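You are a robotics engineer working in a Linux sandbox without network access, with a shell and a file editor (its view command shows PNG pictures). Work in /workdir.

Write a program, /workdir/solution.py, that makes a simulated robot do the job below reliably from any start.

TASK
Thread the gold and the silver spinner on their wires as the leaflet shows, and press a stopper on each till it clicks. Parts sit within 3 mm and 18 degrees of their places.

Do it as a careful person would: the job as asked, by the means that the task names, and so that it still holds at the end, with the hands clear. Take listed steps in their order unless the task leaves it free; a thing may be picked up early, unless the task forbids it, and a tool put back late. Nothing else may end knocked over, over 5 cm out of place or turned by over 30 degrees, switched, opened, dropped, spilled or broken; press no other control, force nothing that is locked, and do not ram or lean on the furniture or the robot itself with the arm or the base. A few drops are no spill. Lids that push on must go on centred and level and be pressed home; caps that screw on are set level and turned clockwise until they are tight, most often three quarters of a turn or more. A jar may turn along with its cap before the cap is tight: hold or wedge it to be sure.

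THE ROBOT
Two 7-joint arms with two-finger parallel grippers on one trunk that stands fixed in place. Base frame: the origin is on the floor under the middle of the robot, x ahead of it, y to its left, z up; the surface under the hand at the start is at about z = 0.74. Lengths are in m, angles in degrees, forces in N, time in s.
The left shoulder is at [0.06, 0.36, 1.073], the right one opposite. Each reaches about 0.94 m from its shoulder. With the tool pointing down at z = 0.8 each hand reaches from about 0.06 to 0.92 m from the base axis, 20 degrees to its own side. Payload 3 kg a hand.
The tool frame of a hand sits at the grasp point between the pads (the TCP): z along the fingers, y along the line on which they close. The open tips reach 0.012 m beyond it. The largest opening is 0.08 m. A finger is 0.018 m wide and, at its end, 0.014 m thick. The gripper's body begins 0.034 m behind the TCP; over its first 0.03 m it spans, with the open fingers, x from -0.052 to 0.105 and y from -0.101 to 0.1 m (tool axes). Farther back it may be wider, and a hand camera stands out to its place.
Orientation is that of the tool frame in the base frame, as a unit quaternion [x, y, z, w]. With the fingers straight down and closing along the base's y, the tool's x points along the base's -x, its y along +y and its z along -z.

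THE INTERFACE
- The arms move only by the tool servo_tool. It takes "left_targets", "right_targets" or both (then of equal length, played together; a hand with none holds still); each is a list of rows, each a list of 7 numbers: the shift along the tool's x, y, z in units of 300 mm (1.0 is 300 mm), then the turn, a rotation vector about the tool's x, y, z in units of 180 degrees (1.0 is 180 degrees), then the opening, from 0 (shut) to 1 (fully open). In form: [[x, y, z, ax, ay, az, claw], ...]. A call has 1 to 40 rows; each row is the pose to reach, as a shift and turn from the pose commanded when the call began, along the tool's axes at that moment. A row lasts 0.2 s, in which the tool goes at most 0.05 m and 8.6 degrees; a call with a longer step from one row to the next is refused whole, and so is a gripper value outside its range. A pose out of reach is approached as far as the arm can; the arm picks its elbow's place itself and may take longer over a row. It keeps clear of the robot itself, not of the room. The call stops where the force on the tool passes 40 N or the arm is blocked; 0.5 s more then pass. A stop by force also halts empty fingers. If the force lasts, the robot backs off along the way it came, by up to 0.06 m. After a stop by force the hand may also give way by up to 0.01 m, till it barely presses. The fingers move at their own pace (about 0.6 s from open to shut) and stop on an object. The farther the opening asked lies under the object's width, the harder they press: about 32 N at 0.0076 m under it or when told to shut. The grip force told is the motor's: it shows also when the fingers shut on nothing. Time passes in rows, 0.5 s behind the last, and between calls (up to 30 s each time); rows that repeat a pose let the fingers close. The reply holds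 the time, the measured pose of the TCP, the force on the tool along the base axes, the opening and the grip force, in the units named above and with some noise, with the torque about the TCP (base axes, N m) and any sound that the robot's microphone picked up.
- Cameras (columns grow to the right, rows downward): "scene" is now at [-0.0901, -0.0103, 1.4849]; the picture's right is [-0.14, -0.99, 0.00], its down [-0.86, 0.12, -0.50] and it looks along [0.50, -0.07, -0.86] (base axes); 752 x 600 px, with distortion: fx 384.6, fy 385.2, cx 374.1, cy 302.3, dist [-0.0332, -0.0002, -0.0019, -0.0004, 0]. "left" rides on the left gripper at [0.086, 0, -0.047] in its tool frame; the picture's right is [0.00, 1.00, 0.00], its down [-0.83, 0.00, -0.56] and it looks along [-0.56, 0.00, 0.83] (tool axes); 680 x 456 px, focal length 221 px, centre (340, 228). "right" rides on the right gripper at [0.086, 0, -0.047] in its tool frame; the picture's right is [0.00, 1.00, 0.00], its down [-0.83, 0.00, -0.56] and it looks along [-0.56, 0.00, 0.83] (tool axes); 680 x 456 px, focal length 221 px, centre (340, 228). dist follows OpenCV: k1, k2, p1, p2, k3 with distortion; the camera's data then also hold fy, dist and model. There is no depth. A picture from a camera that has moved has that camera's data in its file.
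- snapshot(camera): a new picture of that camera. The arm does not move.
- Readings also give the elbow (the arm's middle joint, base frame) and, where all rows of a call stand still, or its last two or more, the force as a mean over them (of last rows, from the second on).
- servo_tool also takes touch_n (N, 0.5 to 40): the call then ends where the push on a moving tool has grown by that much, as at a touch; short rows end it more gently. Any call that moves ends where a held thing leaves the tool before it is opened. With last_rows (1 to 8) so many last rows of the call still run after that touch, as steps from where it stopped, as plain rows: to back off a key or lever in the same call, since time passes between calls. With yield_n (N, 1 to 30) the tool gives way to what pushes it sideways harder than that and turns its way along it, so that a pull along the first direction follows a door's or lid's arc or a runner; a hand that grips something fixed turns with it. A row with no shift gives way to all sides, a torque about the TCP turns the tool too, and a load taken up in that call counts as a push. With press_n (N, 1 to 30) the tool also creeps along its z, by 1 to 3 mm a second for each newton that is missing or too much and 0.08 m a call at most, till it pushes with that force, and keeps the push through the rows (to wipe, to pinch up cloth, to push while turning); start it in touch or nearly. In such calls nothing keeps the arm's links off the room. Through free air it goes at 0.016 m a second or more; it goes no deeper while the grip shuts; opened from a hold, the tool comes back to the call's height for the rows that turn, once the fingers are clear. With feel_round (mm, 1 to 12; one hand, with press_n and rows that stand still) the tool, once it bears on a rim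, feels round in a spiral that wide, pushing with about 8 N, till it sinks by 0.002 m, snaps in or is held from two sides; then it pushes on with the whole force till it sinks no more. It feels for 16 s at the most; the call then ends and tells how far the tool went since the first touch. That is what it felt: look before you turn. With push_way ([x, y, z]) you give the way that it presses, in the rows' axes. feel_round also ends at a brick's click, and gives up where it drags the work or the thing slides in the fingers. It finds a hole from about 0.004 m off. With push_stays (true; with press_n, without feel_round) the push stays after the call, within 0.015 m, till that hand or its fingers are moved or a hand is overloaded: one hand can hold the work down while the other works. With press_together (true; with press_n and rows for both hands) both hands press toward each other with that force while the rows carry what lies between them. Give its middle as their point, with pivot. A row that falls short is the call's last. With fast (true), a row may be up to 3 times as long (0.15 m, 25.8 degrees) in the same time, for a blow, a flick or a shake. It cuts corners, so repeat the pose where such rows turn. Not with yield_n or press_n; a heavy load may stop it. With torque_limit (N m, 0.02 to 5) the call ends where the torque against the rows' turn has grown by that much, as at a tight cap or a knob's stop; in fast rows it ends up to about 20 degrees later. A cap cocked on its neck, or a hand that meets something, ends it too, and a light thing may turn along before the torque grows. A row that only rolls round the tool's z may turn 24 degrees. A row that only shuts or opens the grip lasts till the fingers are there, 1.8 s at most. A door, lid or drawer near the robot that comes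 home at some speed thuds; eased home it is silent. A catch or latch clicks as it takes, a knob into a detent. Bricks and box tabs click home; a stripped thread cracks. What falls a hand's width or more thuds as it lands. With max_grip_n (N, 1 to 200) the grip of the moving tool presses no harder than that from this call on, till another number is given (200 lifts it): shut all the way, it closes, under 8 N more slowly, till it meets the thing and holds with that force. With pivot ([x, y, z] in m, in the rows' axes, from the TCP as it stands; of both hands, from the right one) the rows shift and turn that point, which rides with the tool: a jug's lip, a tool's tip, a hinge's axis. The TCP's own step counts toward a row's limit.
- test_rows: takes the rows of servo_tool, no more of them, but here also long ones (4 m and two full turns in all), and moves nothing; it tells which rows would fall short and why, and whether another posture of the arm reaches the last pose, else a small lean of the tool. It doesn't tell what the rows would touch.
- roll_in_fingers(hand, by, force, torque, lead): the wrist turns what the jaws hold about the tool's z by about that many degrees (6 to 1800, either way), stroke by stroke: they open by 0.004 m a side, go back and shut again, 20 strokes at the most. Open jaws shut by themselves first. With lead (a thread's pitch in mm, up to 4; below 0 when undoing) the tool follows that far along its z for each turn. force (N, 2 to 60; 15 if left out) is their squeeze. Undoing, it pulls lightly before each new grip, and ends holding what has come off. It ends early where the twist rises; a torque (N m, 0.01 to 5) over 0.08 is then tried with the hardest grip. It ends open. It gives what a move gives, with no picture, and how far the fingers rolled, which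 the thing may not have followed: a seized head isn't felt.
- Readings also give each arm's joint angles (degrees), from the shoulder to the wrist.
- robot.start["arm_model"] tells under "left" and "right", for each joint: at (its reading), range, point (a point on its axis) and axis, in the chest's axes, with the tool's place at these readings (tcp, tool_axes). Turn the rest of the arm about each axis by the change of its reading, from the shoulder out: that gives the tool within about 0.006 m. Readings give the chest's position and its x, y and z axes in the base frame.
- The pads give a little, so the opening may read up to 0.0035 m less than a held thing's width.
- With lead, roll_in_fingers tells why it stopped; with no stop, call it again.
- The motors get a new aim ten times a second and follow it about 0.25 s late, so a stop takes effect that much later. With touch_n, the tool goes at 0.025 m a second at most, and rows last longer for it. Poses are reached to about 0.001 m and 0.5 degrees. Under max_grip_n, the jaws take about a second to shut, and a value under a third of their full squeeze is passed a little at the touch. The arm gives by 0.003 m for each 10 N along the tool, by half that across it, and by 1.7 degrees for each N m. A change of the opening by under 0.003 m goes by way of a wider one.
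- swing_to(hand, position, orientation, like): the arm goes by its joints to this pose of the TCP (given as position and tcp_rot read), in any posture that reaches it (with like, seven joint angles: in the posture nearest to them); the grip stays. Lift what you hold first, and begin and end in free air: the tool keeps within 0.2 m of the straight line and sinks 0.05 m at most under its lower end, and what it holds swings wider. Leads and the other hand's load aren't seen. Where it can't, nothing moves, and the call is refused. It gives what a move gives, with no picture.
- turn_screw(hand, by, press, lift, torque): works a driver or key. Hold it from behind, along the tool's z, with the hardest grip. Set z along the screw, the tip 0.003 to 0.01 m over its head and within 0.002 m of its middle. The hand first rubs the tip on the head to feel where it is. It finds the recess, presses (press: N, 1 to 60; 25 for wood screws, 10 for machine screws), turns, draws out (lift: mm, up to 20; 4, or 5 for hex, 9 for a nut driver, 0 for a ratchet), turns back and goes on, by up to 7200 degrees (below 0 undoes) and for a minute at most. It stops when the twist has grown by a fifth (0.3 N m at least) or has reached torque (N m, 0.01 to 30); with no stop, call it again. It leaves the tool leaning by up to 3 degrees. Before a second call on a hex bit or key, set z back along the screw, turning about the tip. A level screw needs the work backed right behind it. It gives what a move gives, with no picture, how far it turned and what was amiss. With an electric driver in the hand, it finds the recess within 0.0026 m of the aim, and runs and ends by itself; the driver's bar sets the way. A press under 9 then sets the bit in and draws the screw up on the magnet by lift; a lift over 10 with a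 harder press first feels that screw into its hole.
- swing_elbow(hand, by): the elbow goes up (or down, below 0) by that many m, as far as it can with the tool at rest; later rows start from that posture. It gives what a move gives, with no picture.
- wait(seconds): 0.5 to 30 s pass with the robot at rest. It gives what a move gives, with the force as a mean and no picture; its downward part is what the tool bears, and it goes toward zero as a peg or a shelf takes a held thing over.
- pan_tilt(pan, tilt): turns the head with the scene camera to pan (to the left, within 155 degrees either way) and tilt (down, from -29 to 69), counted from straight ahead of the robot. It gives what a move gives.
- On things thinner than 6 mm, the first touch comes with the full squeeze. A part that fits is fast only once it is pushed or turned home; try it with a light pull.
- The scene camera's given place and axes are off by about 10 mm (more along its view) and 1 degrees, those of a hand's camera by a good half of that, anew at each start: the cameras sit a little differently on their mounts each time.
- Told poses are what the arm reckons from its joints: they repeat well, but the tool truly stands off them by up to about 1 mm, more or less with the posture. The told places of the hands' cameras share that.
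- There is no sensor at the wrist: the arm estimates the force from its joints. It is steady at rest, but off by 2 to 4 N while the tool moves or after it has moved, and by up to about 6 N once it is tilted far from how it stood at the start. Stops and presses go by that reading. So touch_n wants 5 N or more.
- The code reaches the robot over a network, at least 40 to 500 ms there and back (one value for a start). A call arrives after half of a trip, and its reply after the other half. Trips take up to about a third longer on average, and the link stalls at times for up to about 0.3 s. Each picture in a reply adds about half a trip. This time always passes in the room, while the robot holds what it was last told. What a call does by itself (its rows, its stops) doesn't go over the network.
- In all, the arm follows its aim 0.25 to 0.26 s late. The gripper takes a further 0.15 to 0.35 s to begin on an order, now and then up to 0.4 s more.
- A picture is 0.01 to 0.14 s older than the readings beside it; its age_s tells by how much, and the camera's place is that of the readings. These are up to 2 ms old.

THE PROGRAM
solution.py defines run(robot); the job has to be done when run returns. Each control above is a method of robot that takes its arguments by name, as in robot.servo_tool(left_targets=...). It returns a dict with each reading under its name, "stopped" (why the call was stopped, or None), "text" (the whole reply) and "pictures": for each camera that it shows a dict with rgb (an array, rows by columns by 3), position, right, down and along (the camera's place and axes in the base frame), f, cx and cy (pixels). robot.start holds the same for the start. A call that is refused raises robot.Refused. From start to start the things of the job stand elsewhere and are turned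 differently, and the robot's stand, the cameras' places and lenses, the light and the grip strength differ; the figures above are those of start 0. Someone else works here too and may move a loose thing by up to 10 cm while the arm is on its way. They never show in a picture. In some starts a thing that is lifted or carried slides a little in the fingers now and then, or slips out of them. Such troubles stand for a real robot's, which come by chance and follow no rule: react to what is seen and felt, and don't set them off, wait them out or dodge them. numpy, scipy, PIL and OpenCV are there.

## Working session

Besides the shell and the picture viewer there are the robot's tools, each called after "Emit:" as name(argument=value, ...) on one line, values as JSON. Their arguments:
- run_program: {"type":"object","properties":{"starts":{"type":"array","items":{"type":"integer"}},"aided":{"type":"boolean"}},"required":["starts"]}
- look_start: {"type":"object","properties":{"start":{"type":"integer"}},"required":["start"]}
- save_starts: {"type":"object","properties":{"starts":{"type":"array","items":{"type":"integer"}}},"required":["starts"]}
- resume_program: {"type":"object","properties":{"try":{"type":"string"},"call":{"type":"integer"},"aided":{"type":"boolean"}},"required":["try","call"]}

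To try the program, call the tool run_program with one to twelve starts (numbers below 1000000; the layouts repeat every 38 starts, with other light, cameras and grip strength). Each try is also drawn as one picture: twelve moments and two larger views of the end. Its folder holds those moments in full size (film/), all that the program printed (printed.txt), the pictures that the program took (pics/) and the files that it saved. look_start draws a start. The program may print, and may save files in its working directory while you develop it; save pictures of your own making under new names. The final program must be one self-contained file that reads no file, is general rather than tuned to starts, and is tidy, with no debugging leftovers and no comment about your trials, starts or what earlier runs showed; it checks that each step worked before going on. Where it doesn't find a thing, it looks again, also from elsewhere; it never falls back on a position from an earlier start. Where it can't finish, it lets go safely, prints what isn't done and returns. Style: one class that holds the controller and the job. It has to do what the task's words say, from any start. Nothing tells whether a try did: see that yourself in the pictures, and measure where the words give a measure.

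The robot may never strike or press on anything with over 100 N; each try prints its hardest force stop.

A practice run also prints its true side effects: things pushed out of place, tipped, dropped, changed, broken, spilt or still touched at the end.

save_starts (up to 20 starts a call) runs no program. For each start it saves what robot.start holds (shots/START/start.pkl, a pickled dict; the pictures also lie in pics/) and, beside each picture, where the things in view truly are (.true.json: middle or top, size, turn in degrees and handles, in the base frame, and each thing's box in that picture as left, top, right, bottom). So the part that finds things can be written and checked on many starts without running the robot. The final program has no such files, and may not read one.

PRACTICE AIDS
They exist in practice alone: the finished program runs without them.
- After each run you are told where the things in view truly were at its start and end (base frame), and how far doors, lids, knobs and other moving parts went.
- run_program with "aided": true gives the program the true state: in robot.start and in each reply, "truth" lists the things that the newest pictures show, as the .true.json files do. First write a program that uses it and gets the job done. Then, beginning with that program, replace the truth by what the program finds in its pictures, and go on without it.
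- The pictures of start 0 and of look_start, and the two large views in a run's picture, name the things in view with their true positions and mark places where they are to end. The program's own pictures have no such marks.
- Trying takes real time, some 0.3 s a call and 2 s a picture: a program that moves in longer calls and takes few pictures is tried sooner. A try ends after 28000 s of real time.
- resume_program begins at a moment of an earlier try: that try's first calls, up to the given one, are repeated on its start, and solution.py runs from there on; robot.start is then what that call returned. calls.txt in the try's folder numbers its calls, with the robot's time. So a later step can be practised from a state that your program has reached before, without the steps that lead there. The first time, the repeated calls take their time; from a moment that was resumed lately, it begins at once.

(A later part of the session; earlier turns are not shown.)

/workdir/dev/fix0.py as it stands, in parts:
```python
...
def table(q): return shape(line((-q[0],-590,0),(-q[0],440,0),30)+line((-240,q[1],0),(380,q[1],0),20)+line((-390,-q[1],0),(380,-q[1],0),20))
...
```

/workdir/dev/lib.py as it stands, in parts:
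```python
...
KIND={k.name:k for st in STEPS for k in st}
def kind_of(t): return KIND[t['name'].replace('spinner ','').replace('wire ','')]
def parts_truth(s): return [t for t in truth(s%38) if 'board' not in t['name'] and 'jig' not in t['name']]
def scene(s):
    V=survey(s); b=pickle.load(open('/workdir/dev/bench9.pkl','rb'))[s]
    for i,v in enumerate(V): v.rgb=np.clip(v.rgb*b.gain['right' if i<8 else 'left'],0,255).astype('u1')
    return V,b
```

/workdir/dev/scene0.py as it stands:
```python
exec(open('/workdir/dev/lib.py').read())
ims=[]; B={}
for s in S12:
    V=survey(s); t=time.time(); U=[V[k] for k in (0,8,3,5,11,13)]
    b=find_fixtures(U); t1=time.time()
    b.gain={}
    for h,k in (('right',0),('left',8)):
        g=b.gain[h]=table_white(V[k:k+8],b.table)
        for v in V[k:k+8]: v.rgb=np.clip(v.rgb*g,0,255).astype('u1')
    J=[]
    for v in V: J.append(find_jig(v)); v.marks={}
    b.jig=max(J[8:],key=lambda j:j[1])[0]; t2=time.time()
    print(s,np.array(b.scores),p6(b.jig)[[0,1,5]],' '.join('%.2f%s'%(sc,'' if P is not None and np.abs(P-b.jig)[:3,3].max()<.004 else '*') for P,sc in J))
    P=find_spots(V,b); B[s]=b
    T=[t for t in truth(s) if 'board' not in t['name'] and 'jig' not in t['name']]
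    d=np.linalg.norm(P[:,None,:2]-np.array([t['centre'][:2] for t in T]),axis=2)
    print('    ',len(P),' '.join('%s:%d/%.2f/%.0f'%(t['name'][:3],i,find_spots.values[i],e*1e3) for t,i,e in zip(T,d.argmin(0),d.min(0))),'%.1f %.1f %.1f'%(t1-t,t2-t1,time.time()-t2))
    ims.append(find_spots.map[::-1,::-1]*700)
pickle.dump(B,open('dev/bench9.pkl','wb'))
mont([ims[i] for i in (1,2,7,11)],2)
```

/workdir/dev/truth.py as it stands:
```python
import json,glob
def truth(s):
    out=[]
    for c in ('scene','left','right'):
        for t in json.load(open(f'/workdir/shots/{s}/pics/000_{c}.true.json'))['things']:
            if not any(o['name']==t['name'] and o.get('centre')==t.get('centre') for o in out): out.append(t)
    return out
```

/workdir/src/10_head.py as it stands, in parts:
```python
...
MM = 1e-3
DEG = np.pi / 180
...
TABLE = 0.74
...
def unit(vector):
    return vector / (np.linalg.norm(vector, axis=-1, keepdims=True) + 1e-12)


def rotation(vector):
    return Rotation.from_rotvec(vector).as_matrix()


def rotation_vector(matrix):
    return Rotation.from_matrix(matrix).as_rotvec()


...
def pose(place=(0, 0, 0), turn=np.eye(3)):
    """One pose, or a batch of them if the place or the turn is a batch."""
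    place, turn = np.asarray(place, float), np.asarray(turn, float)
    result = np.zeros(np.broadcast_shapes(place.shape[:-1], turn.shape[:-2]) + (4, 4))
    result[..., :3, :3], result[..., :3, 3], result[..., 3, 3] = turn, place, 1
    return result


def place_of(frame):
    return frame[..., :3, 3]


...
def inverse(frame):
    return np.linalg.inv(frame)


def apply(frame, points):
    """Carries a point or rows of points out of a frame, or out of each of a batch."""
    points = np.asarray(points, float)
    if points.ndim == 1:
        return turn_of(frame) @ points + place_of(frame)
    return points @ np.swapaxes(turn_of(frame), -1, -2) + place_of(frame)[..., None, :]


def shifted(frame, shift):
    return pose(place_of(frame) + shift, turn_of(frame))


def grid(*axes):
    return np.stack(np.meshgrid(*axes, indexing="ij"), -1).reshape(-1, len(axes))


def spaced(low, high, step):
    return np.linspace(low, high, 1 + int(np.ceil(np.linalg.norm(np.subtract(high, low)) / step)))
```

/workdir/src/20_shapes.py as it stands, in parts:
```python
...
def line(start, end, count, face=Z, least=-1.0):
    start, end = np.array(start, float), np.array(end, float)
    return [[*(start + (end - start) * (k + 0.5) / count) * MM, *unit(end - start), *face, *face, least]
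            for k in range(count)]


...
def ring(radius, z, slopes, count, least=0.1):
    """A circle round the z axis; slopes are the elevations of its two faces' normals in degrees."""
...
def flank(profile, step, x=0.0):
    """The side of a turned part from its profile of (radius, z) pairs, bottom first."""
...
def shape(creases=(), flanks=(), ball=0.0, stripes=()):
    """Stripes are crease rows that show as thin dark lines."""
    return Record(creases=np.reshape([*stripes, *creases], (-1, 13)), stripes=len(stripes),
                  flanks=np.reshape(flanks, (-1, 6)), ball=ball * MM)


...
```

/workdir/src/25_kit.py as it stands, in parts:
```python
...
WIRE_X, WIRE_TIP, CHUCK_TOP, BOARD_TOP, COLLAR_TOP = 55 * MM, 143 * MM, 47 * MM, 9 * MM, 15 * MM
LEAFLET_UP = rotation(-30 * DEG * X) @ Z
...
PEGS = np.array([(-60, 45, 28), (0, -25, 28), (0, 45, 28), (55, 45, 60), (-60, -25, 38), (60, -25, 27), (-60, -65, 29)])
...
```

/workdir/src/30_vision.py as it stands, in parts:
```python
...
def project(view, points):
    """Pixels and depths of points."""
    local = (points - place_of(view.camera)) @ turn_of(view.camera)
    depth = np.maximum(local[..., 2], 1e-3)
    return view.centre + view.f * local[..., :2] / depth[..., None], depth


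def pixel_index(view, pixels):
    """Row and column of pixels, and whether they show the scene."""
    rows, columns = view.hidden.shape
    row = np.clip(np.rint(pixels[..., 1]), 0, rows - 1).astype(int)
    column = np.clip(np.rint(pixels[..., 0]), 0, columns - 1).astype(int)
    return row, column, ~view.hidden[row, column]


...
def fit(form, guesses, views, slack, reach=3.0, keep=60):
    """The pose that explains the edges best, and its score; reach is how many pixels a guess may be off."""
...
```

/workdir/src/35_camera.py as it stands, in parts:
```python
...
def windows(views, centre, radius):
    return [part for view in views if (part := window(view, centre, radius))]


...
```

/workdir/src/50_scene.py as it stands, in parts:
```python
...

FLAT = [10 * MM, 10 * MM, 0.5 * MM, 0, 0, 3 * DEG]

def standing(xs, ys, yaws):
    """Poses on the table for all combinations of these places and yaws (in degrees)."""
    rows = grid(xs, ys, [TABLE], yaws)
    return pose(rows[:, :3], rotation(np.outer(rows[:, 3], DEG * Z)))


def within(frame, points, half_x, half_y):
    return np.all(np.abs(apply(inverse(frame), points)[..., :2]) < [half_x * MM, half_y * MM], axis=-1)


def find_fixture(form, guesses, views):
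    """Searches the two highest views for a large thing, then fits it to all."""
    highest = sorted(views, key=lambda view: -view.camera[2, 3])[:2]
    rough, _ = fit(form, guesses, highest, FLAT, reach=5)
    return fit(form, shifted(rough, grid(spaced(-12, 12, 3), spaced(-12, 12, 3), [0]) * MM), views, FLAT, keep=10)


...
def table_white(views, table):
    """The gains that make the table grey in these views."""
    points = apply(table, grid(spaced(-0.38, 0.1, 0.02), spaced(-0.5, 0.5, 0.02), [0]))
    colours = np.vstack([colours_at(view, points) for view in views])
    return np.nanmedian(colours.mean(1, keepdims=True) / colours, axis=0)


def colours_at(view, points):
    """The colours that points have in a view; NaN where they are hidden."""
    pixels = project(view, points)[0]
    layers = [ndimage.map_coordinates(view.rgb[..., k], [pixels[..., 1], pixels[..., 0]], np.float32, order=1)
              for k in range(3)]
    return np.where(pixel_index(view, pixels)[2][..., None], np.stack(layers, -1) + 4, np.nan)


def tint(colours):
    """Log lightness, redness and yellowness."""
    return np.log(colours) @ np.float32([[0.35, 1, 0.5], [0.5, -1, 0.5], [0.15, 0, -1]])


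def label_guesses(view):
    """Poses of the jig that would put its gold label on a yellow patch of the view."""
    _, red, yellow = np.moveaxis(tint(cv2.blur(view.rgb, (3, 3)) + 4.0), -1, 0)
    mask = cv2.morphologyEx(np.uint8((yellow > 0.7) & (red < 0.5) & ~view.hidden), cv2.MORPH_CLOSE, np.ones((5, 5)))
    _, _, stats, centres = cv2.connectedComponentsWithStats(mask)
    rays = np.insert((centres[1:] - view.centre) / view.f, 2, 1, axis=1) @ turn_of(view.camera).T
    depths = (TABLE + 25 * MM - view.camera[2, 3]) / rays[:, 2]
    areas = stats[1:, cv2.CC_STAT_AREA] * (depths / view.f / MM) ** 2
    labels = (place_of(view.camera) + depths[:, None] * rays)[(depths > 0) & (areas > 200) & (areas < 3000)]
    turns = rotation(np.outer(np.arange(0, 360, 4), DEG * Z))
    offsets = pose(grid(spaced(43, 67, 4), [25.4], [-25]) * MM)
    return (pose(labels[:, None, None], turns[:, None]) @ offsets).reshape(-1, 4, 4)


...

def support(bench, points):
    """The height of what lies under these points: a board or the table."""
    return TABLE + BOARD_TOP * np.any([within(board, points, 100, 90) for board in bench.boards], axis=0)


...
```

```bash
cd /workdir && cat >> src/20_shapes.py <<'E'
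def turned(profile):
    """Points that cover a turned solid densely, from its profile of (radius, z) pairs."""
    radius, z = np.vstack([spaced(low, high, 0.7) for low, high in itertools.pairwise(profile)]).T
    turns = rotation(np.outer(spaced(0, 2 * np.pi, 0.7 / radius.max()), Z))
    return apply(pose(turn=turns), np.outer(radius, X) + np.outer(z, Z)).reshape(-1, 3) * MM


def block(low, high, step):
    """Points that cover the faces of a box."""
    points = grid(*(spaced(a, b, step) for a, b in zip(low, high)))
    return points[np.any((points == low) | (points == high), axis=1)] * MM


def sparse(points, count):
    """So many of the points, spread as widely as can be."""
    chosen, distance = [], np.full(len(points), np.inf)
    for _ in range(count):
        chosen.append(points[distance.argmax()])
        distance = np.minimum(distance, np.linalg.norm(points - chosen[-1], axis=1))
    return np.array(chosen)


E
cat > src/27_parts.py <<'E'
# ---------------------------------------------------------------- the kit
# A part's frame has its origin in the middle of the bore, and z up along the bore as it sits on the wire.

def family(name, profile, form, mouths, tilts, leaf=np.empty((0, 3)), waist=0.0):
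    """What parts of one form share. Mouths are the open ends (1 is the top), tilts the turns about y at
    which such a part rests, and the waist is the height at which it is gripped."""
    core, half = turned([(1.5, profile[0][1]), *profile, (1.5, profile[-1][1])]), profile[-1][1]
    outside = sparse(np.vstack([core, leaf]), 80)
    middle = (outside.min(0) + outside.max(0)) / 2 * bool(len(leaf))
    inside = sparse(leaf if len(leaf) else core, 40)
    bores = [row for end in mouths for row in ring(1.6, end * (half - 0.9), (end * 90,) * 2, 10, least=0.6)]
    return Record(family=name, shape=form, core=core, leaf=leaf, mouths=mouths, tilts=tilts, waist=waist * MM,
                  detail=Record(**{**vars(form), "creases": np.vstack([form.creases, bores])}),
                  half=half * MM, radius=max(profile)[0] * MM, outside=outside, middle=middle,
                  inside=0.6 * inside + 0.4 * inside.mean(0), extent=np.linalg.norm(outside - middle, axis=1).max())


def bead(radius, half):
    profile = [(np.sqrt(radius ** 2 - z ** 2), z) for z in np.linspace(-half, half, 9)]
    return family("bead", profile, shape(ball=radius - 0.2), [1, -1], [0])


def body():
    profile = [(5.3, -13), (6.7, -11), (6.8, -8), (6.75, -4), (6.45, 0), (5.85, 4), (4.95, 8), (2.9, 13)]
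    form = shape(ring(2.9, 13, (25, 90), 12) + ring(5.3, -13, (-20, -90), 14), flank(profile, 1.5),
                 stripes=ring(6.7, -8, (0, 0), 28, least=0.15) + ring(6.7, -4, (0, 0), 28, least=0.15))
    return family("body", profile, form, [1, -1], [0, 90], waist=-5)


def stopper():
    form = shape(ring(4.1, 6.5, (45, 90), 14) + ring(5.9, 4.4, (0, 45), 18) + ring(5.9, -6.0, (0, -90), 18),
                 flank([(5.9, -5), (5.9, 4)], 1.5))
    return family("stopper", [(6, -6.5), (6, 4.4), (4.1, 6.5)], form, [-1], [0, 90, 180])


def leaf_points(angles, share=1.0):
    """Points round a blade's leaf in millimetres, at a share of its width."""
    return ([8.55, 0, 1.1] + np.outer(1 - np.cos(angles), [12.0, 0, -17.15])
            + np.outer(share * 11.93 * np.sin(angles) * (1 - 0.23 * np.cos(angles)), Y))


def blade():
    sleeve = [(3.9, -5.4), (3.9, 5.4)]
    rim = [row for a, b in itertools.pairwise(leaf_points(np.linspace(0.25, 2 * np.pi - 0.25, 49))) for row in line(a, b, 1)]
    form = shape(rim + ring(3.9, 5.4, (0, 90), 12) + ring(3.9, -5.4, (0, -90), 12), flank(sleeve, 2))
    leaf = [leaf_points(np.linspace(0, np.pi, 90), share) * MM for share in np.linspace(-1, 1, 35)]
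    return family("blade", sleeve, form, [1, -1], [-40, 120], np.vstack([*leaf, block((4, -1, 0), (9, 1, 2), 0.7)]))


def kind(name, its_family, colour):
    """A kind of part; its colour is its usual tint against the table."""
    return Record(name=f"{name} {its_family.family}", colour=np.array(colour), **vars(its_family))


LARGE, MIDDLE, SMALL, BODY, BLADE = bead(8, 7.4), bead(7, 6.4), bead(6, 5.3), body(), blade()
LEAF_WAIST, LEAF_WIDTH = np.array([23, 0, -19.5]) * MM, 24.5 * MM
WIRES = ("gold", "silver")
# The leaflet's steps: what goes on the gold wire and what on the silver one.
STEPS = [
    (kind("red", LARGE, (-0.8, 1.3, 0.9)), kind("green", LARGE, (-0.6, -0.8, 0.35))),
    (kind("brass", BODY, (-0.75, 0.3, 1.25)), kind("nickel", BODY, (-0.25, 0.05, 0.15))),
    (kind("yellow", MIDDLE, (-0.1, 0.2, 1.6)), kind("white", MIDDLE, (0.3, 0.0, 0.0))),
    (kind("black", SMALL, (-1.3, 0.15, 0.2)), kind("blue", SMALL, (-0.75, -0.3, -0.8))),
    (kind("gold", BLADE, (-0.45, 0.3, 1.35)), kind("silver", BLADE, (-0.1, 0.05, 0.1))),
    (kind("orange", SMALL, (-0.5, 0.8, 1.15)), kind("pink", SMALL, (-0.2, 0.7, 0.0))),
    (kind("grey", stopper(), (-0.3, 0.0, -0.1)),) * 2,
]


def on_wire(jig, wire, height, spin=0.0):
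    """The pose of a part on a wire; at spin 0 (degrees) its x points outward, as a blade's has to."""
    return jig @ pose(turn=rotation(np.pi * (1 - wire) * Z)) @ pose(WIRE_X * X + np.multiply.outer(height, Z), spun(spin))


def seat_height(step):
    """How high over the table the middle of a step's part ends."""
    if STEPS[step][0].family == "stopper":
        return WIRE_TIP - 2.5 * MM
    return CHUCK_TOP + sum(2 * sort.half for sort, _ in STEPS[:step]) + STEPS[step][0].half


E
python - <<'E'
s=open('/workdir/src/10_head.py').read()
s=s.replace('''def rotation_vector(''','''def spun(degrees):
    """Turns about z."""
    return rotation(np.multiply.outer(degrees, DEG * Z))


def rotation_vector(''')
s=s.replace("    return Rotation.from_rotvec(vector).as_matrix()","    return Rotation.from_rotvec(vector).as_matrix()")
open('/workdir/src/10_head.py','w').write(s)
s=open('/workdir/src/50_scene.py').read()
a=s.index('def support(')
s=s[:a]
s=s.replace("rotation(np.outer(rows[:, 3], DEG * Z))","spun(rows[:, 3])").replace("rotation(np.outer(np.arange(0, 360, 4), DEG * Z))","spun(np.arange(0, 360, 4))")
a=s.index('def within'); b=s.index('def find_fixture(')
s=s[:a]+s[b:]
open('/workdir/src/50_scene.py','w').write(s)
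E
cat > src/52_relief.py <<'E'
# ---------------------------------------------------------------- the bench as a relief
# A relief holds, for each square millimetre of the floor plan, how many millimetres things rise over the table.

RELIEF_ORIGIN, RELIEF_SIZE, WALL = np.array([0.0, -0.9]), (1300, 1800), 255
PIN, COLLAR = turned([(1.3, 0), (0, 0)]), turned([(4, 15), (0, 15)])


def cells(points):
    index = np.clip(np.rint((points[..., :2] - RELIEF_ORIGIN) / MM).astype(np.int32), 0, np.subtract(RELIEF_SIZE, 1))
    return index[..., 0], index[..., 1]


def heaped(relief, clouds):
    """The relief with clouds of points heaped on it."""
    relief = relief.copy()
    for points in clouds:
        np.maximum.at(relief, cells(points), np.uint8(np.clip(np.rint((points[..., 2] - TABLE) / MM), 0, WALL)))
    return relief


def headroom(relief, points):
    """How far the lowest of some points is over the relief."""
    level = relief[cells(points)]
    return np.min(points[..., 2] - TABLE - np.where(level == WALL, 1.0, level * MM), axis=-1)


def peg_tops(bench):
    return np.vstack([apply(board, PEGS * [mirror, 1, 1] * MM) for board, mirror in zip(bench.boards, (-1, 1))])


def ground_of(bench):
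    """The relief of all that a part can lie on; beside and behind the table it is walled."""
    relief = np.full(RELIEF_SIZE, WALL, np.uint8)
    corners = apply(bench.table, [(-1.2, -0.6, 0), (0.4, -0.6, 0), (0.4, 0.6, 0), (-1.2, 0.6, 0)])
    cv2.fillConvexPoly(relief, np.transpose(cells(corners)[::-1]).astype(np.int32), 0)
    sheet = block((-212, 0, 0), (212, 0, 320), 0.7) @ np.array([X, Y, LEAFLET_UP])
    return heaped(relief, [apply(bench.leaflet, sheet), apply(bench.jig, block((-100, -37.5, 25), (100, 37.5, 25), 0.7)),
                           apply(np.array(bench.boards), block((-100, -90, 9), (100, 90, 9), 0.7)),
                           COLLAR + peg_tops(bench)[:, None] * [1, 1, 0] + TABLE * Z])


def obstacles(bench, clouds, wires=(0, 1)):
    """Reliefs of the bench with its pegs, wires and further clouds, widened by each of the hand's margins."""
    tops = peg_tops(bench)[:, None]
    posts = tops[tops[:, 0, 2] > TABLE + 50 * MM] + turned([(3.5, -14), (0, -14)])
    chucks = [apply(on_wire(bench.jig, wire, CHUCK_TOP), turned([(9.5, 0), (0, 0)])) for wire in (0, 1)]
    tips = [apply(on_wire(bench.jig, wire, WIRE_TIP), PIN) for wire in wires]
    relief = heaped(bench.ground, [PIN + tops, posts, *chucks, *tips, *clouds])
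    return {margin: cv2.dilate(relief, cv2.getStructuringElement(cv2.MORPH_ELLIPSE, (2 * margin + 1,) * 2))
            for margin in (1, 3, 6, 14)}


E
cat > src/55_find.py <<'E'
# ---------------------------------------------------------------- finding the parts
# A sighting holds a part's sort and pose, and a rating of how well the views bear it out.

def cloud_of(sighting):
    return apply(sighting.pose, np.vstack([sighting.sort.core, sighting.sort.leaf]))


def middle_of(sighting):
    return apply(sighting.pose, sighting.sort.middle)


def find_spots(views, bench):
    """Places where most views agree that something small lies, the most striking first."""
    xs, ys = spaced(-0.39, 0.39, 2 * MM), spaced(-0.59, 0.59, 2 * MM)
    points = apply(bench.table, grid(xs, ys, [0])).reshape(len(xs), len(ys), 3)
    points[..., 2] = TABLE + (bench.ground[cells(points)] + 7.0) * MM
    layers = []
    for view in views:
        colours = colours_at(view, points)
        colours[np.linalg.norm(points - place_of(view.camera), axis=-1) > 0.55] = np.nan
        nearest = ndimage.distance_transform_edt(np.isnan(colours[..., 0]), return_distances=False, return_indices=True)
        usual = cv2.medianBlur(np.uint8(np.nan_to_num(colours[tuple(nearest)])), 25)
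        layers.append(np.linalg.norm(tint(colours) - tint(usual), axis=-1))
    count = np.isfinite(layers).sum(0)
    agreed = np.take_along_axis(np.sort(layers, axis=0), count[None] * 2 // 5, axis=0)[0]
    contrast = cv2.GaussianBlur(np.nan_to_num(agreed) * (count > 1), (0, 0), 1.7)
    strokes = [cv2.line(np.zeros((33, 33), np.uint8), 16 - end, 16 + end, 1)
               for end in np.rint(16 * spun(np.arange(0, 180, 7.5))[:, :2, 0]).astype(int)]
    contrast -= np.max([cv2.morphologyEx(contrast, cv2.MORPH_OPEN, stroke) for stroke in strokes], axis=0)
    open_ground = (apply(inverse(bench.leaflet), points)[..., 1] < -4 * MM) | (bench.ground[cells(points)] == 0)
    peaks = (contrast == cv2.dilate(contrast, np.ones((7, 7)))) & (contrast > 0.05) & open_ground
    return points[peaks][np.argsort(-contrast[peaks])[:60]]


def nearest_windows(views, centre, radius, count):
    """Windows on a place from the closest views that show it."""
    showing = [view for view in views if pixel_index(view, project(view, centre)[0])[2]]
    showing.sort(key=lambda view: np.linalg.norm(place_of(view.camera) - centre))
    return windows(showing[:count], centre, radius)


def circle(radius, count):
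    return radius * spun(np.arange(count) * 360 / count) @ X


def tints_at(points, centre, radius, views):
    """The tints of points, with their lightness counted from that of a circle round them."""
    return np.nanmedian([tint(colours_at(view, points)) - np.nanmedian(tint(colours_at(view, centre + circle(radius, 16)))[:, 0]) * X
                         for view in views], axis=0)


def off_colour(sort, tints):
    """The squared distance of tints from a sort's, in units of their usual spread."""
    spread = [0.25, 0.1, 0.14] + 0.15 * np.abs(sort.colour)
    return np.nan_to_num(np.sum(((tints - sort.colour) / spread) ** 2, axis=-1), nan=50)


def bore_evidence(sort, frames, views):
    """How dark the bore shows where a batch of poses puts it; below zero if it ought to show and doesn't."""
    total = np.zeros(len(frames))
    for view, end in itertools.product(views, sort.mouths):
        hole, lip = (tint(colours_at(view, apply(frames, circle(radius * MM, 8) + end * (sort.half - depth * MM) * Z)))[..., 0]
                     for radius, depth in ((0.8, 0.7), (3.3, 0.2)))
        facing = end * np.sum(frames[:, :3, 2] * unit(place_of(view.camera) - place_of(frames)), axis=1)
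        total += np.clip(2.5 * facing - 0.6, 0, 1) * np.nan_to_num(np.tanh(np.percentile(lip, 35, axis=1) - hole.mean(1)) - 0.15)
    return total / len(views)


def rest_poses(sort, tilt, places, ground, step=12):
    """Poses in which a part lies at a tilt with its middle over these places."""
    turns = spun(np.arange(0, 360, step if tilt % 180 else 360)) @ rotation(tilt * DEG * Y)
    frames = (pose(places[:, None], turns) @ pose(-sort.middle)).reshape(-1, 4, 4)
    return shifted(frames, -np.outer(headroom(ground, apply(frames, sort.outside)), Z))


def rated(sort, frame, outline_score, views):
    colour = np.nanmedian(tints_at(apply(frame, sort.inside), apply(frame, sort.middle), sort.extent + 8 * MM, views), axis=0)
    return Record(sort=sort, pose=frame, rating=outline_score - 0.02 * off_colour(sort, colour), colour=colour)


def sight(sort, spot, views, ground, spread):
    """The best sighting of a resting part within spread of a spot."""
    pixel = min(project(view, spot)[1] / view.f for view in views)
    step = sort.extent / 6 + MM
    places = spot + grid(*[spaced(-spread, spread, step)] * 2, [0])
    options = []
    for tilt in sort.tilts:
        slack = [4 * MM, 4 * MM, *((3 * MM, 0.3, 0.3) if len(sort.leaf) else (0.6 * MM, 0, 0)), 0.2]
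        frame, outline_score = fit(sort.shape, rest_poses(sort, tilt, places, ground), views, slack,
                                   reach=max(0.6 * step / pixel, 1.5), keep=40)
        afloat = abs(headroom(ground, apply(frame, sort.outside))) / MM
        outline_score -= 0.02 * max(afloat - 3, 0)
        options.append((outline_score + bore_evidence(sort, frame[None], views)[0] / 2 + 0.04 * (tilt == sort.tilts[0]),
                        frame, outline_score))
    return rated(sort, *max(options, key=lambda option: option[0])[1:], views)


def overlap(one, other):
    """Whether two sightings claim the same room."""
    first, second = (apply(sighting.pose, sighting.sort.inside) for sighting in (one, other))
    return np.linalg.norm(first[:, None, :2] - second[:, :2], axis=-1).min() < 2 * MM or (
        np.linalg.norm((place_of(one.pose) - place_of(other.pose))[:2]) < 7 * MM)


def find_parts(sorts, views, bench, refuted):
    """Sightings for as many of the sorts as show; refuted sightings count against their like."""
    candidates = []
    for spot in find_spots(views, bench):
        near = nearest_windows(views, spot, 45 * MM, 4)
        tints = tints_at(spot + grid(*[spaced(-6, 6, 3)] * 2, [0, 6]) * MM, spot, 25 * MM, near)
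        candidates += [sight(sort, spot, near, bench.ground, 6 * MM + sort.extent / 2)
                       for sort in {sort.name: sort for sort in sorts}.values() if off_colour(sort, tints).min() < 6]

    def merit(sighting):
        doubt = sum(old.sort is sighting.sort and overlap(old, sighting) for old in refuted)
        return sighting.rating + 8 * sighting.sort.extent - 0.1 * doubt

    find_parts.candidates = candidates
    wanted, found = [sort.name for sort in sorts], []
    for sighting in sorted(candidates, key=merit, reverse=True):
        if sighting.sort.name in wanted and merit(sighting) > 0.3 and not any(overlap(sighting, other) for other in found):
            wanted.remove(sighting.sort.name)
            found.append(sighting)
    return found


E
python - <<'E'
s=open('/workdir/src/50_scene.py').read()
s=s.replace("np.stack(layers, -1) + 4, np.nan)","np.stack(layers, -1), np.nan)").replace("np.log(colours) @","np.log(colours + np.float32(4)) @").replace("cv2.blur(view.rgb, (3, 3)) + 4.0","cv2.blur(view.rgb, (3, 3))").replace("for view in views])\n    return np.nanmedian(colours.mean","for view in views]) + 1\n    return np.nanmedian(colours.mean")
s=s.replace("FLAT = [10 * MM, 10 * MM, 0.5 * MM, 0, 0, 3 * DEG]","FLAT = [10 * MM, 10 * MM, 0, 0, 0, 3 * DEG]")
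open('/workdir/src/50_scene.py','w').write(s)
E
python - <<'E'
s=open('/workdir/dev/scene0.py').read()
a=s.index("    P=find_spots"); s=s[:a]+"    B[s]=b\npickle.dump(B,open('dev/bench9.pkl','wb'))\n"
open('/workdir/dev/scene0.py','w').write(s)
E
python dev/scene0.py | cut -c1-60
cat > dev/part1.py <<'E'
exec(open('/workdir/dev/lib.py').read())
for s in eval(sys.argv[1]):
    V,b=scene(s); t0=time.time(); b.ground=ground_of(b); F=find_parts([k for st in STEPS for k in st],V,b,[]); T=parts_truth(s); o=[]
    def true(f): return min(np.linalg.norm(middle_of(f)-t['centre']) for t in T if kind_of(t) is f.sort)<.007
    for k in KIND.values():
        C=[c for c in find_parts.candidates if c.sort is k]; good=[f.rating for f in F if f.sort is k and true(f)]
        bad=max([c.rating for c in C if not true(c) and not any(overlap(c,f) for f in F if true(f))],default=0)
        if len(good)<1+(k.family=='stopper'): o.append('MISS %s true %.2f bad %.2f'%(k.name,max([c.rating for c in C if true(c)],default=0),bad))
        elif min(good)-bad<.2: o.append('%s %.2f/%.2f'%(k.name,min(good),bad))
    for f in F:
        t=min(T,key=lambda t:np.linalg.norm(middle_of(f)-t['centre']))
        if f.sort.family!='bead' and abs(tilt(f.pose)-t['tilt'])>8: o.append('TILT %s %d/%d'%(f.sort.name,tilt(f.pose),t['tilt']))
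    print(s,len(find_parts.candidates),'%.0fs'%(time.time()-t0),'; '.join(o),flush=True)
    pickle.dump([(f.sort.name,f.pose) for f in F],open(f'dev/found{s}.pkl','wb'))
E
export OMP_NUM_THREADS=1 OPENBLAS_NUM_THREADS=1; python dev/part1.py S12[:6] > /tmp/a.txt 2>&1 & python dev/part1.py S12[6:] > /tmp/b.txt 2>&1; wait; cat /tmp/a.txt /tmp/b.txt
```

```text
0 [0.69 0.85 0.76 0.76] [455.21 -41.91  -6.65] 0.46 0.77 0.4
3 [0.62 0.79 0.65 0.69] [ 703.8  -129.26    3.69] 0.51 0.21*
4 [0.73 0.78 0.59 0.64] [ 759.48 -142.87 -146.58] 0.58* 0.27
6 [0.78 0.88 0.8  0.81] [564.08  20.93  97.05] 0.59* 0.66* 0
7 [0.53 0.79 0.68 0.72] [ 672.2    23.81 -179.05] 0.43 0.59 
11 [0.66 0.82 0.72 0.68] [ 667.57 -125.44 -159.29] 0.57* 0.7
15 [0.77 0.79 0.71 0.7 ] [716.85 -88.68 -26.23] 0.43* 0.64* 
16 [0.74 0.77 0.74 0.61] [ 587.37 -106.49  -24.24] 0.34* 0.7
21 [0.77 0.89 0.78 0.8 ] [592.83 -28.86 -63.09] 0.59 0.75 0.
22 [0.71 0.86 0.7  0.75] [651.41 -25.57  16.94] 0.53 0.66 0.
25 [0.73 0.85 0.73 0.77] [ 772.13  -16.65 -168.89] 0.28* 0.1
29 [0.77 0.84 0.79 0.8 ] [ 592.94   68.32 -126.03] 0.65 0.70
Traceback (most recent call last):
  File "/workdir/dev/part1.py", line 6, in <module>
    C=[c for c in find_parts.candidates if c.sort is k]; good=[f.rating for f in F if f.sort is k and true(f)]
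                                                                                                      ~~~~^^^
  File "/workdir/dev/part1.py", line 4, in true
    def true(f): return min(np.linalg.norm(middle_of(f)-t['centre']) for t in T if kind_of(t) is f.sort)<.007
                        ~~~^^^^^^^^^^^^^^^^^^^^^^^^^^^^^^^^^^^^^^^^^^^^^^^^^^^^^^^^^^^^^^^^^^^^^^^^^^^^^
  File "/workdir/dev/part1.py", line 4, in <genexpr>
    def true(f): return min(np.linalg.norm(middle_of(f)-t['centre']) for t in T if kind_of(t) is f.sort)<.007
                                                                                   ~~~~~~~^^^
  File "<string>", line 58, in kind_of
KeyError: 'stopper'
Traceback (most recent call last):
  File "/workdir/dev/part1.py", line 6, in <module>
    C=[c for c in find_parts.candidates if c.sort is k]; good=[f.rating for f in F if f.sort is k and true(f)]
                                                                                                      ~~~~^^^
  File "/workdir/dev/part1.py", line 4, in true
    def true(f): return min(np.linalg.norm(middle_of(f)-t['centre']) for t in T if kind_of(t) is f.sort)<.007
                        ~~~^^^^^^^^^^^^^^^^^^^^^^^^^^^^^^^^^^^^^^^^^^^^^^^^^^^^^^^^^^^^^^^^^^^^^^^^^^^^^
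  File "/workdir/dev/part1.py", line 4, in <genexpr>
    def true(f): return min(np.linalg.norm(middle_of(f)-t['centre']) for t in T if kind_of(t) is f.sort)<.007
                                                                                   ~~~~~~~^^^
  File "<string>", line 58, in kind_of
KeyError: 'stopper'
```

```bash
cd /workdir; wc -l src/* dev/*.py; cat src/10_head.py src/20_shapes.py src/25_kit.py
```

```text
   83 src/10_head.py
  103 src/20_shapes.py
   27 src/25_kit.py
   81 src/27_parts.py
  136 src/30_vision.py
   94 src/35_camera.py
   46 src/40_arm.py
   71 src/50_scene.py
   52 src/52_relief.py
  126 src/55_find.py
   37 dev/base.py
   30 dev/blade0.py
    9 dev/body0.py
   22 dev/body1.py
   48 dev/cal0.py
    8 dev/cal9.py
   18 dev/edge0.py
   71 dev/exp1.py
   24 dev/exp2.py
   27 dev/exp3.py
   19 dev/fing0.py
   25 dev/fix0.py
   17 dev/grid.py
   41 dev/jig0.py
   23 dev/leaf0.py
   63 dev/lib.py
   34 dev/meas.py
    9 dev/meas2.py
   17 dev/mont.py
   17 dev/ortho0.py
   30 dev/pad0.py
    9 dev/pad9.py
   15 dev/part0.py
   14 dev/part1.py
   15 dev/scene0.py
    9 dev/tab0.py
    7 dev/truth.py
    5 dev/v8.py
 1482 total
"""Threads the gold and the silver pike spinner on the jig's wires and caps them.

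All lengths are in metres and all poses are 4 x 4 matrices in the base frame,
unless a name or a docstring says otherwise.
"""
import itertools
from types import SimpleNamespace as Record

import cv2
import numpy as np
from scipy import ndimage
from scipy.optimize import least_squares
from scipy.spatial.transform import Rotation

MM = 1e-3
DEG = np.pi / 180
X, Y, Z = np.eye(3)
TABLE = 0.74


# ---------------------------------------------------------------- geometry

def unit(vector):
    return vector / (np.linalg.norm(vector, axis=-1, keepdims=True) + 1e-12)


def rotation(vector):
    return Rotation.from_rotvec(vector).as_matrix()


def spun(degrees):
    """Turns about z."""
    return rotation(np.multiply.outer(degrees, DEG * Z))


def rotation_vector(matrix):
    return Rotation.from_matrix(matrix).as_rotvec()


def angle_between(a, b):
    return np.arccos(np.clip(np.sum(unit(a) * unit(b), axis=-1), -1, 1))


def pose(place=(0, 0, 0), turn=np.eye(3)):
    """One pose, or a batch of them if the place or the turn is a batch."""
    place, turn = np.asarray(place, float), np.asarray(turn, float)
    result = np.zeros(np.broadcast_shapes(place.shape[:-1], turn.shape[:-2]) + (4, 4))
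    result[..., :3, :3], result[..., :3, 3], result[..., 3, 3] = turn, place, 1
    return result


def place_of(frame):
    return frame[..., :3, 3]


def turn_of(frame):
    return frame[..., :3, :3]


def inverse(frame):
    return np.linalg.inv(frame)


def apply(frame, points):
    """Carries a point or rows of points out of a frame, or out of each of a batch."""
    points = np.asarray(points, float)
    if points.ndim == 1:
        return turn_of(frame) @ points + place_of(frame)
    return points @ np.swapaxes(turn_of(frame), -1, -2) + place_of(frame)[..., None, :]


def shifted(frame, shift):
    return pose(place_of(frame) + shift, turn_of(frame))


def grid(*axes):
    return np.stack(np.meshgrid(*axes, indexing="ij"), -1).reshape(-1, len(axes))


def spaced(low, high, step):
    return np.linspace(low, high, 1 + int(np.ceil(np.linalg.norm(np.subtract(high, low)) / step)))


# ---------------------------------------------------------------- shapes
# A shape is what a thing shows of itself as edges. Its makers take millimetres.
# A crease row: point, tangent, the normals of two faces, and the least cosine
# between one of these and the line of sight at which the crease is seen.
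# A flank row (the side of a turned part): centre, radius, normal (outward, up).

def line(start, end, count, face=Z, least=-1.0):
    start, end = np.array(start, float), np.array(end, float)
    return [[*(start + (end - start) * (k + 0.5) / count) * MM, *unit(end - start), *face, *face, least]
            for k in range(count)]


def frame_lines(corners, step):
    return [row for a, b in zip(corners, np.roll(corners, -1, axis=0))
            for row in line(a, b, max(2, round(np.linalg.norm(b - a) / step)))]


def rectangle(x, y, z, half_x, half_y, step):
    return frame_lines([(x + i * half_x, y + j * half_y, z) for i, j in ((-1, -1), (1, -1), (1, 1), (-1, 1))], step)


def ring(radius, z, slopes, count, least=0.1):
    """A circle round the z axis; slopes are the elevations of its two faces' normals in degrees."""
    rows = []
    for angle in (np.arange(count) + 0.5) * 2 * np.pi / count:
        out = np.cos(angle) * X + np.sin(angle) * Y
        first, second = (np.cos(s * DEG) * out + np.sin(s * DEG) * Z for s in slopes)
        rows.append([*(radius * out + z * Z) * MM, *np.cross(Z, out), *first, *second, least])
    return rows


def flank(profile, step, x=0.0):
    """The side of a turned part from its profile of (radius, z) pairs, bottom first."""
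    rows = []
    for low, high in itertools.pairwise(np.array(profile, float)):
        count = max(1, round(np.linalg.norm(high - low) / step))
        widening, rise = unit(high - low)
        for radius, z in low + np.outer((np.arange(count) + 0.5) / count, high - low):
            rows.append([x * MM, 0, z * MM, radius * MM, rise, -widening])
    return rows


def shape(creases=(), flanks=(), ball=0.0, stripes=()):
    """Stripes are crease rows that show as thin dark lines."""
    return Record(creases=np.reshape([*stripes, *creases], (-1, 13)), stripes=len(stripes),
                  flanks=np.reshape(flanks, (-1, 6)), ball=ball * MM)


def outline(form, poses, eye):
    """For a batch of poses: edge points, the normals of their planes of sight, and which are seen."""
    eye = np.einsum("bji,bj->bi", turn_of(poses), eye - place_of(poses))[:, None]
    rows = form.creases
    sight = unit(eye - rows[:, :3])
    points = [np.broadcast_to(rows[:, :3], sight.shape)]
    normals = [np.cross(rows[:, 3:6], sight)]
    seen = [np.maximum((sight * rows[:, 6:9]).sum(-1), (sight * rows[:, 9:12]).sum(-1)) > rows[:, 12]]
    if len(form.flanks):
        centre, (radius, outward, upward) = form.flanks[:, :3], form.flanks[:, 3:].T
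        reach = eye - centre
        toward = unit(reach * [1, 1, 0])
        cosine = (radius - upward * reach[..., 2] / outward) / np.hypot(reach[..., 0], reach[..., 1])
        sine = np.sqrt(np.clip(1 - cosine ** 2, 0, 1))
        for side in (-1, 1):
            out = np.clip(cosine, -1, 1)[..., None] * toward + side * sine[..., None] * np.cross(Z, toward)
            points.append(centre + radius[:, None] * out)
            normals.append(outward[:, None] * out + upward[:, None] * Z)
            seen.append(sine > 0.3)
    if form.ball:
        toward = unit(eye)
        first = unit(np.cross(toward, Z + 1e-3 * X))
        angles = np.arange(28)[:, None] * 2 * np.pi / 28
        sine = form.ball / np.linalg.norm(eye, axis=-1, keepdims=True)
        out = sine * toward + np.sqrt(np.abs(1 - sine ** 2)) * (np.cos(angles) * first
                                                               + np.sin(angles) * np.cross(toward, first))
        points.append(form.ball * out)
        normals.append(out)
        seen.append(np.abs(out[..., 2]) < 0.92)
    return (apply(poses, np.concatenate(points, 1)),
            np.concatenate(normals, 1) @ np.swapaxes(turn_of(poses), 1, 2), np.concatenate(seen, 1))


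def turned(profile):
    """Points that cover a turned solid densely, from its profile of (radius, z) pairs."""
    radius, z = np.vstack([spaced(low, high, 0.7) for low, high in itertools.pairwise(profile)]).T
    turns = rotation(np.outer(spaced(0, 2 * np.pi, 0.7 / radius.max()), Z))
    return apply(pose(turn=turns), np.outer(radius, X) + np.outer(z, Z)).reshape(-1, 3) * MM


def block(low, high, step):
    """Points that cover the faces of a box."""
    points = grid(*(spaced(a, b, step) for a, b in zip(low, high)))
    return points[np.any((points == low) | (points == high), axis=1)] * MM


def sparse(points, count):
    """So many of the points, spread as widely as can be."""
    chosen, distance = [], np.full(len(points), np.inf)
    for _ in range(count):
        chosen.append(points[distance.argmax()])
        distance = np.minimum(distance, np.linalg.norm(points - chosen[-1], axis=1))
    return np.array(chosen)


# ---------------------------------------------------------------- the bench

def pads_shape(opening):
    edges = np.array([[(9.5, 2, 10.1), (9.5, 7, 10.1)], [(9.5, 9.08, 8), (9.5, 9.08, -3.5)],
                      [(7.5, 8.15, -4.9), (-6.5, 8.15, -4.9)], [(-8.1, 2, -4.9), (-8.1, 7, -4.9)]])
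    return shape([row for side in (-1, 1) for start, end in (edges + Y * opening / 2 / MM) * [1, side, 1]
                  for row in line(start, end, 6)])


def leaflet_panel(left, right, bottom, top, step):
    return frame_lines([u * X + v * LEAFLET_UP for u, v in ((left, bottom), (right, bottom), (right, top), (left, top))],
                       step)


WIRE_X, WIRE_TIP, CHUCK_TOP, BOARD_TOP, COLLAR_TOP = 55 * MM, 143 * MM, 47 * MM, 9 * MM, 15 * MM
LEAFLET_UP = rotation(-30 * DEG * X) @ Z
# The pegs of the right board in millimetres (x, y, top); the left board mirrors them.
PEGS = np.array([(-60, 45, 28), (0, -25, 28), (0, 45, 28), (55, 45, 60), (-60, -25, 38), (60, -25, 27), (-60, -65, 29)])

TABLE_SHAPE = shape(line((-400, -590, 0), (-400, 440, 0), 30) + line((-240, 600, 0), (380, 600, 0), 20)
                    + line((-390, -600, 0), (380, -600, 0), 20))
LEAFLET_SHAPE = shape(leaflet_panel(-210.5, 210.5, 5.5, 320, 30) + leaflet_panel(9.3, 192.4, 16, 84.8, 15))
BOARD_SHAPE = shape(rectangle(0, 0, 7, 99.8, 89.6, 12) + rectangle(0, -79.2, 7.6, 42.7, 7.2, 12))
JIG_SHAPE = shape([row for x in (-55, 55) for row in rectangle(x, -25.4, 25.2, 32.25, 9.72, 5)],
                  [row for x in (-55, 55) for row in flank([(1, 55), (1, 141)], 4, x)])
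```

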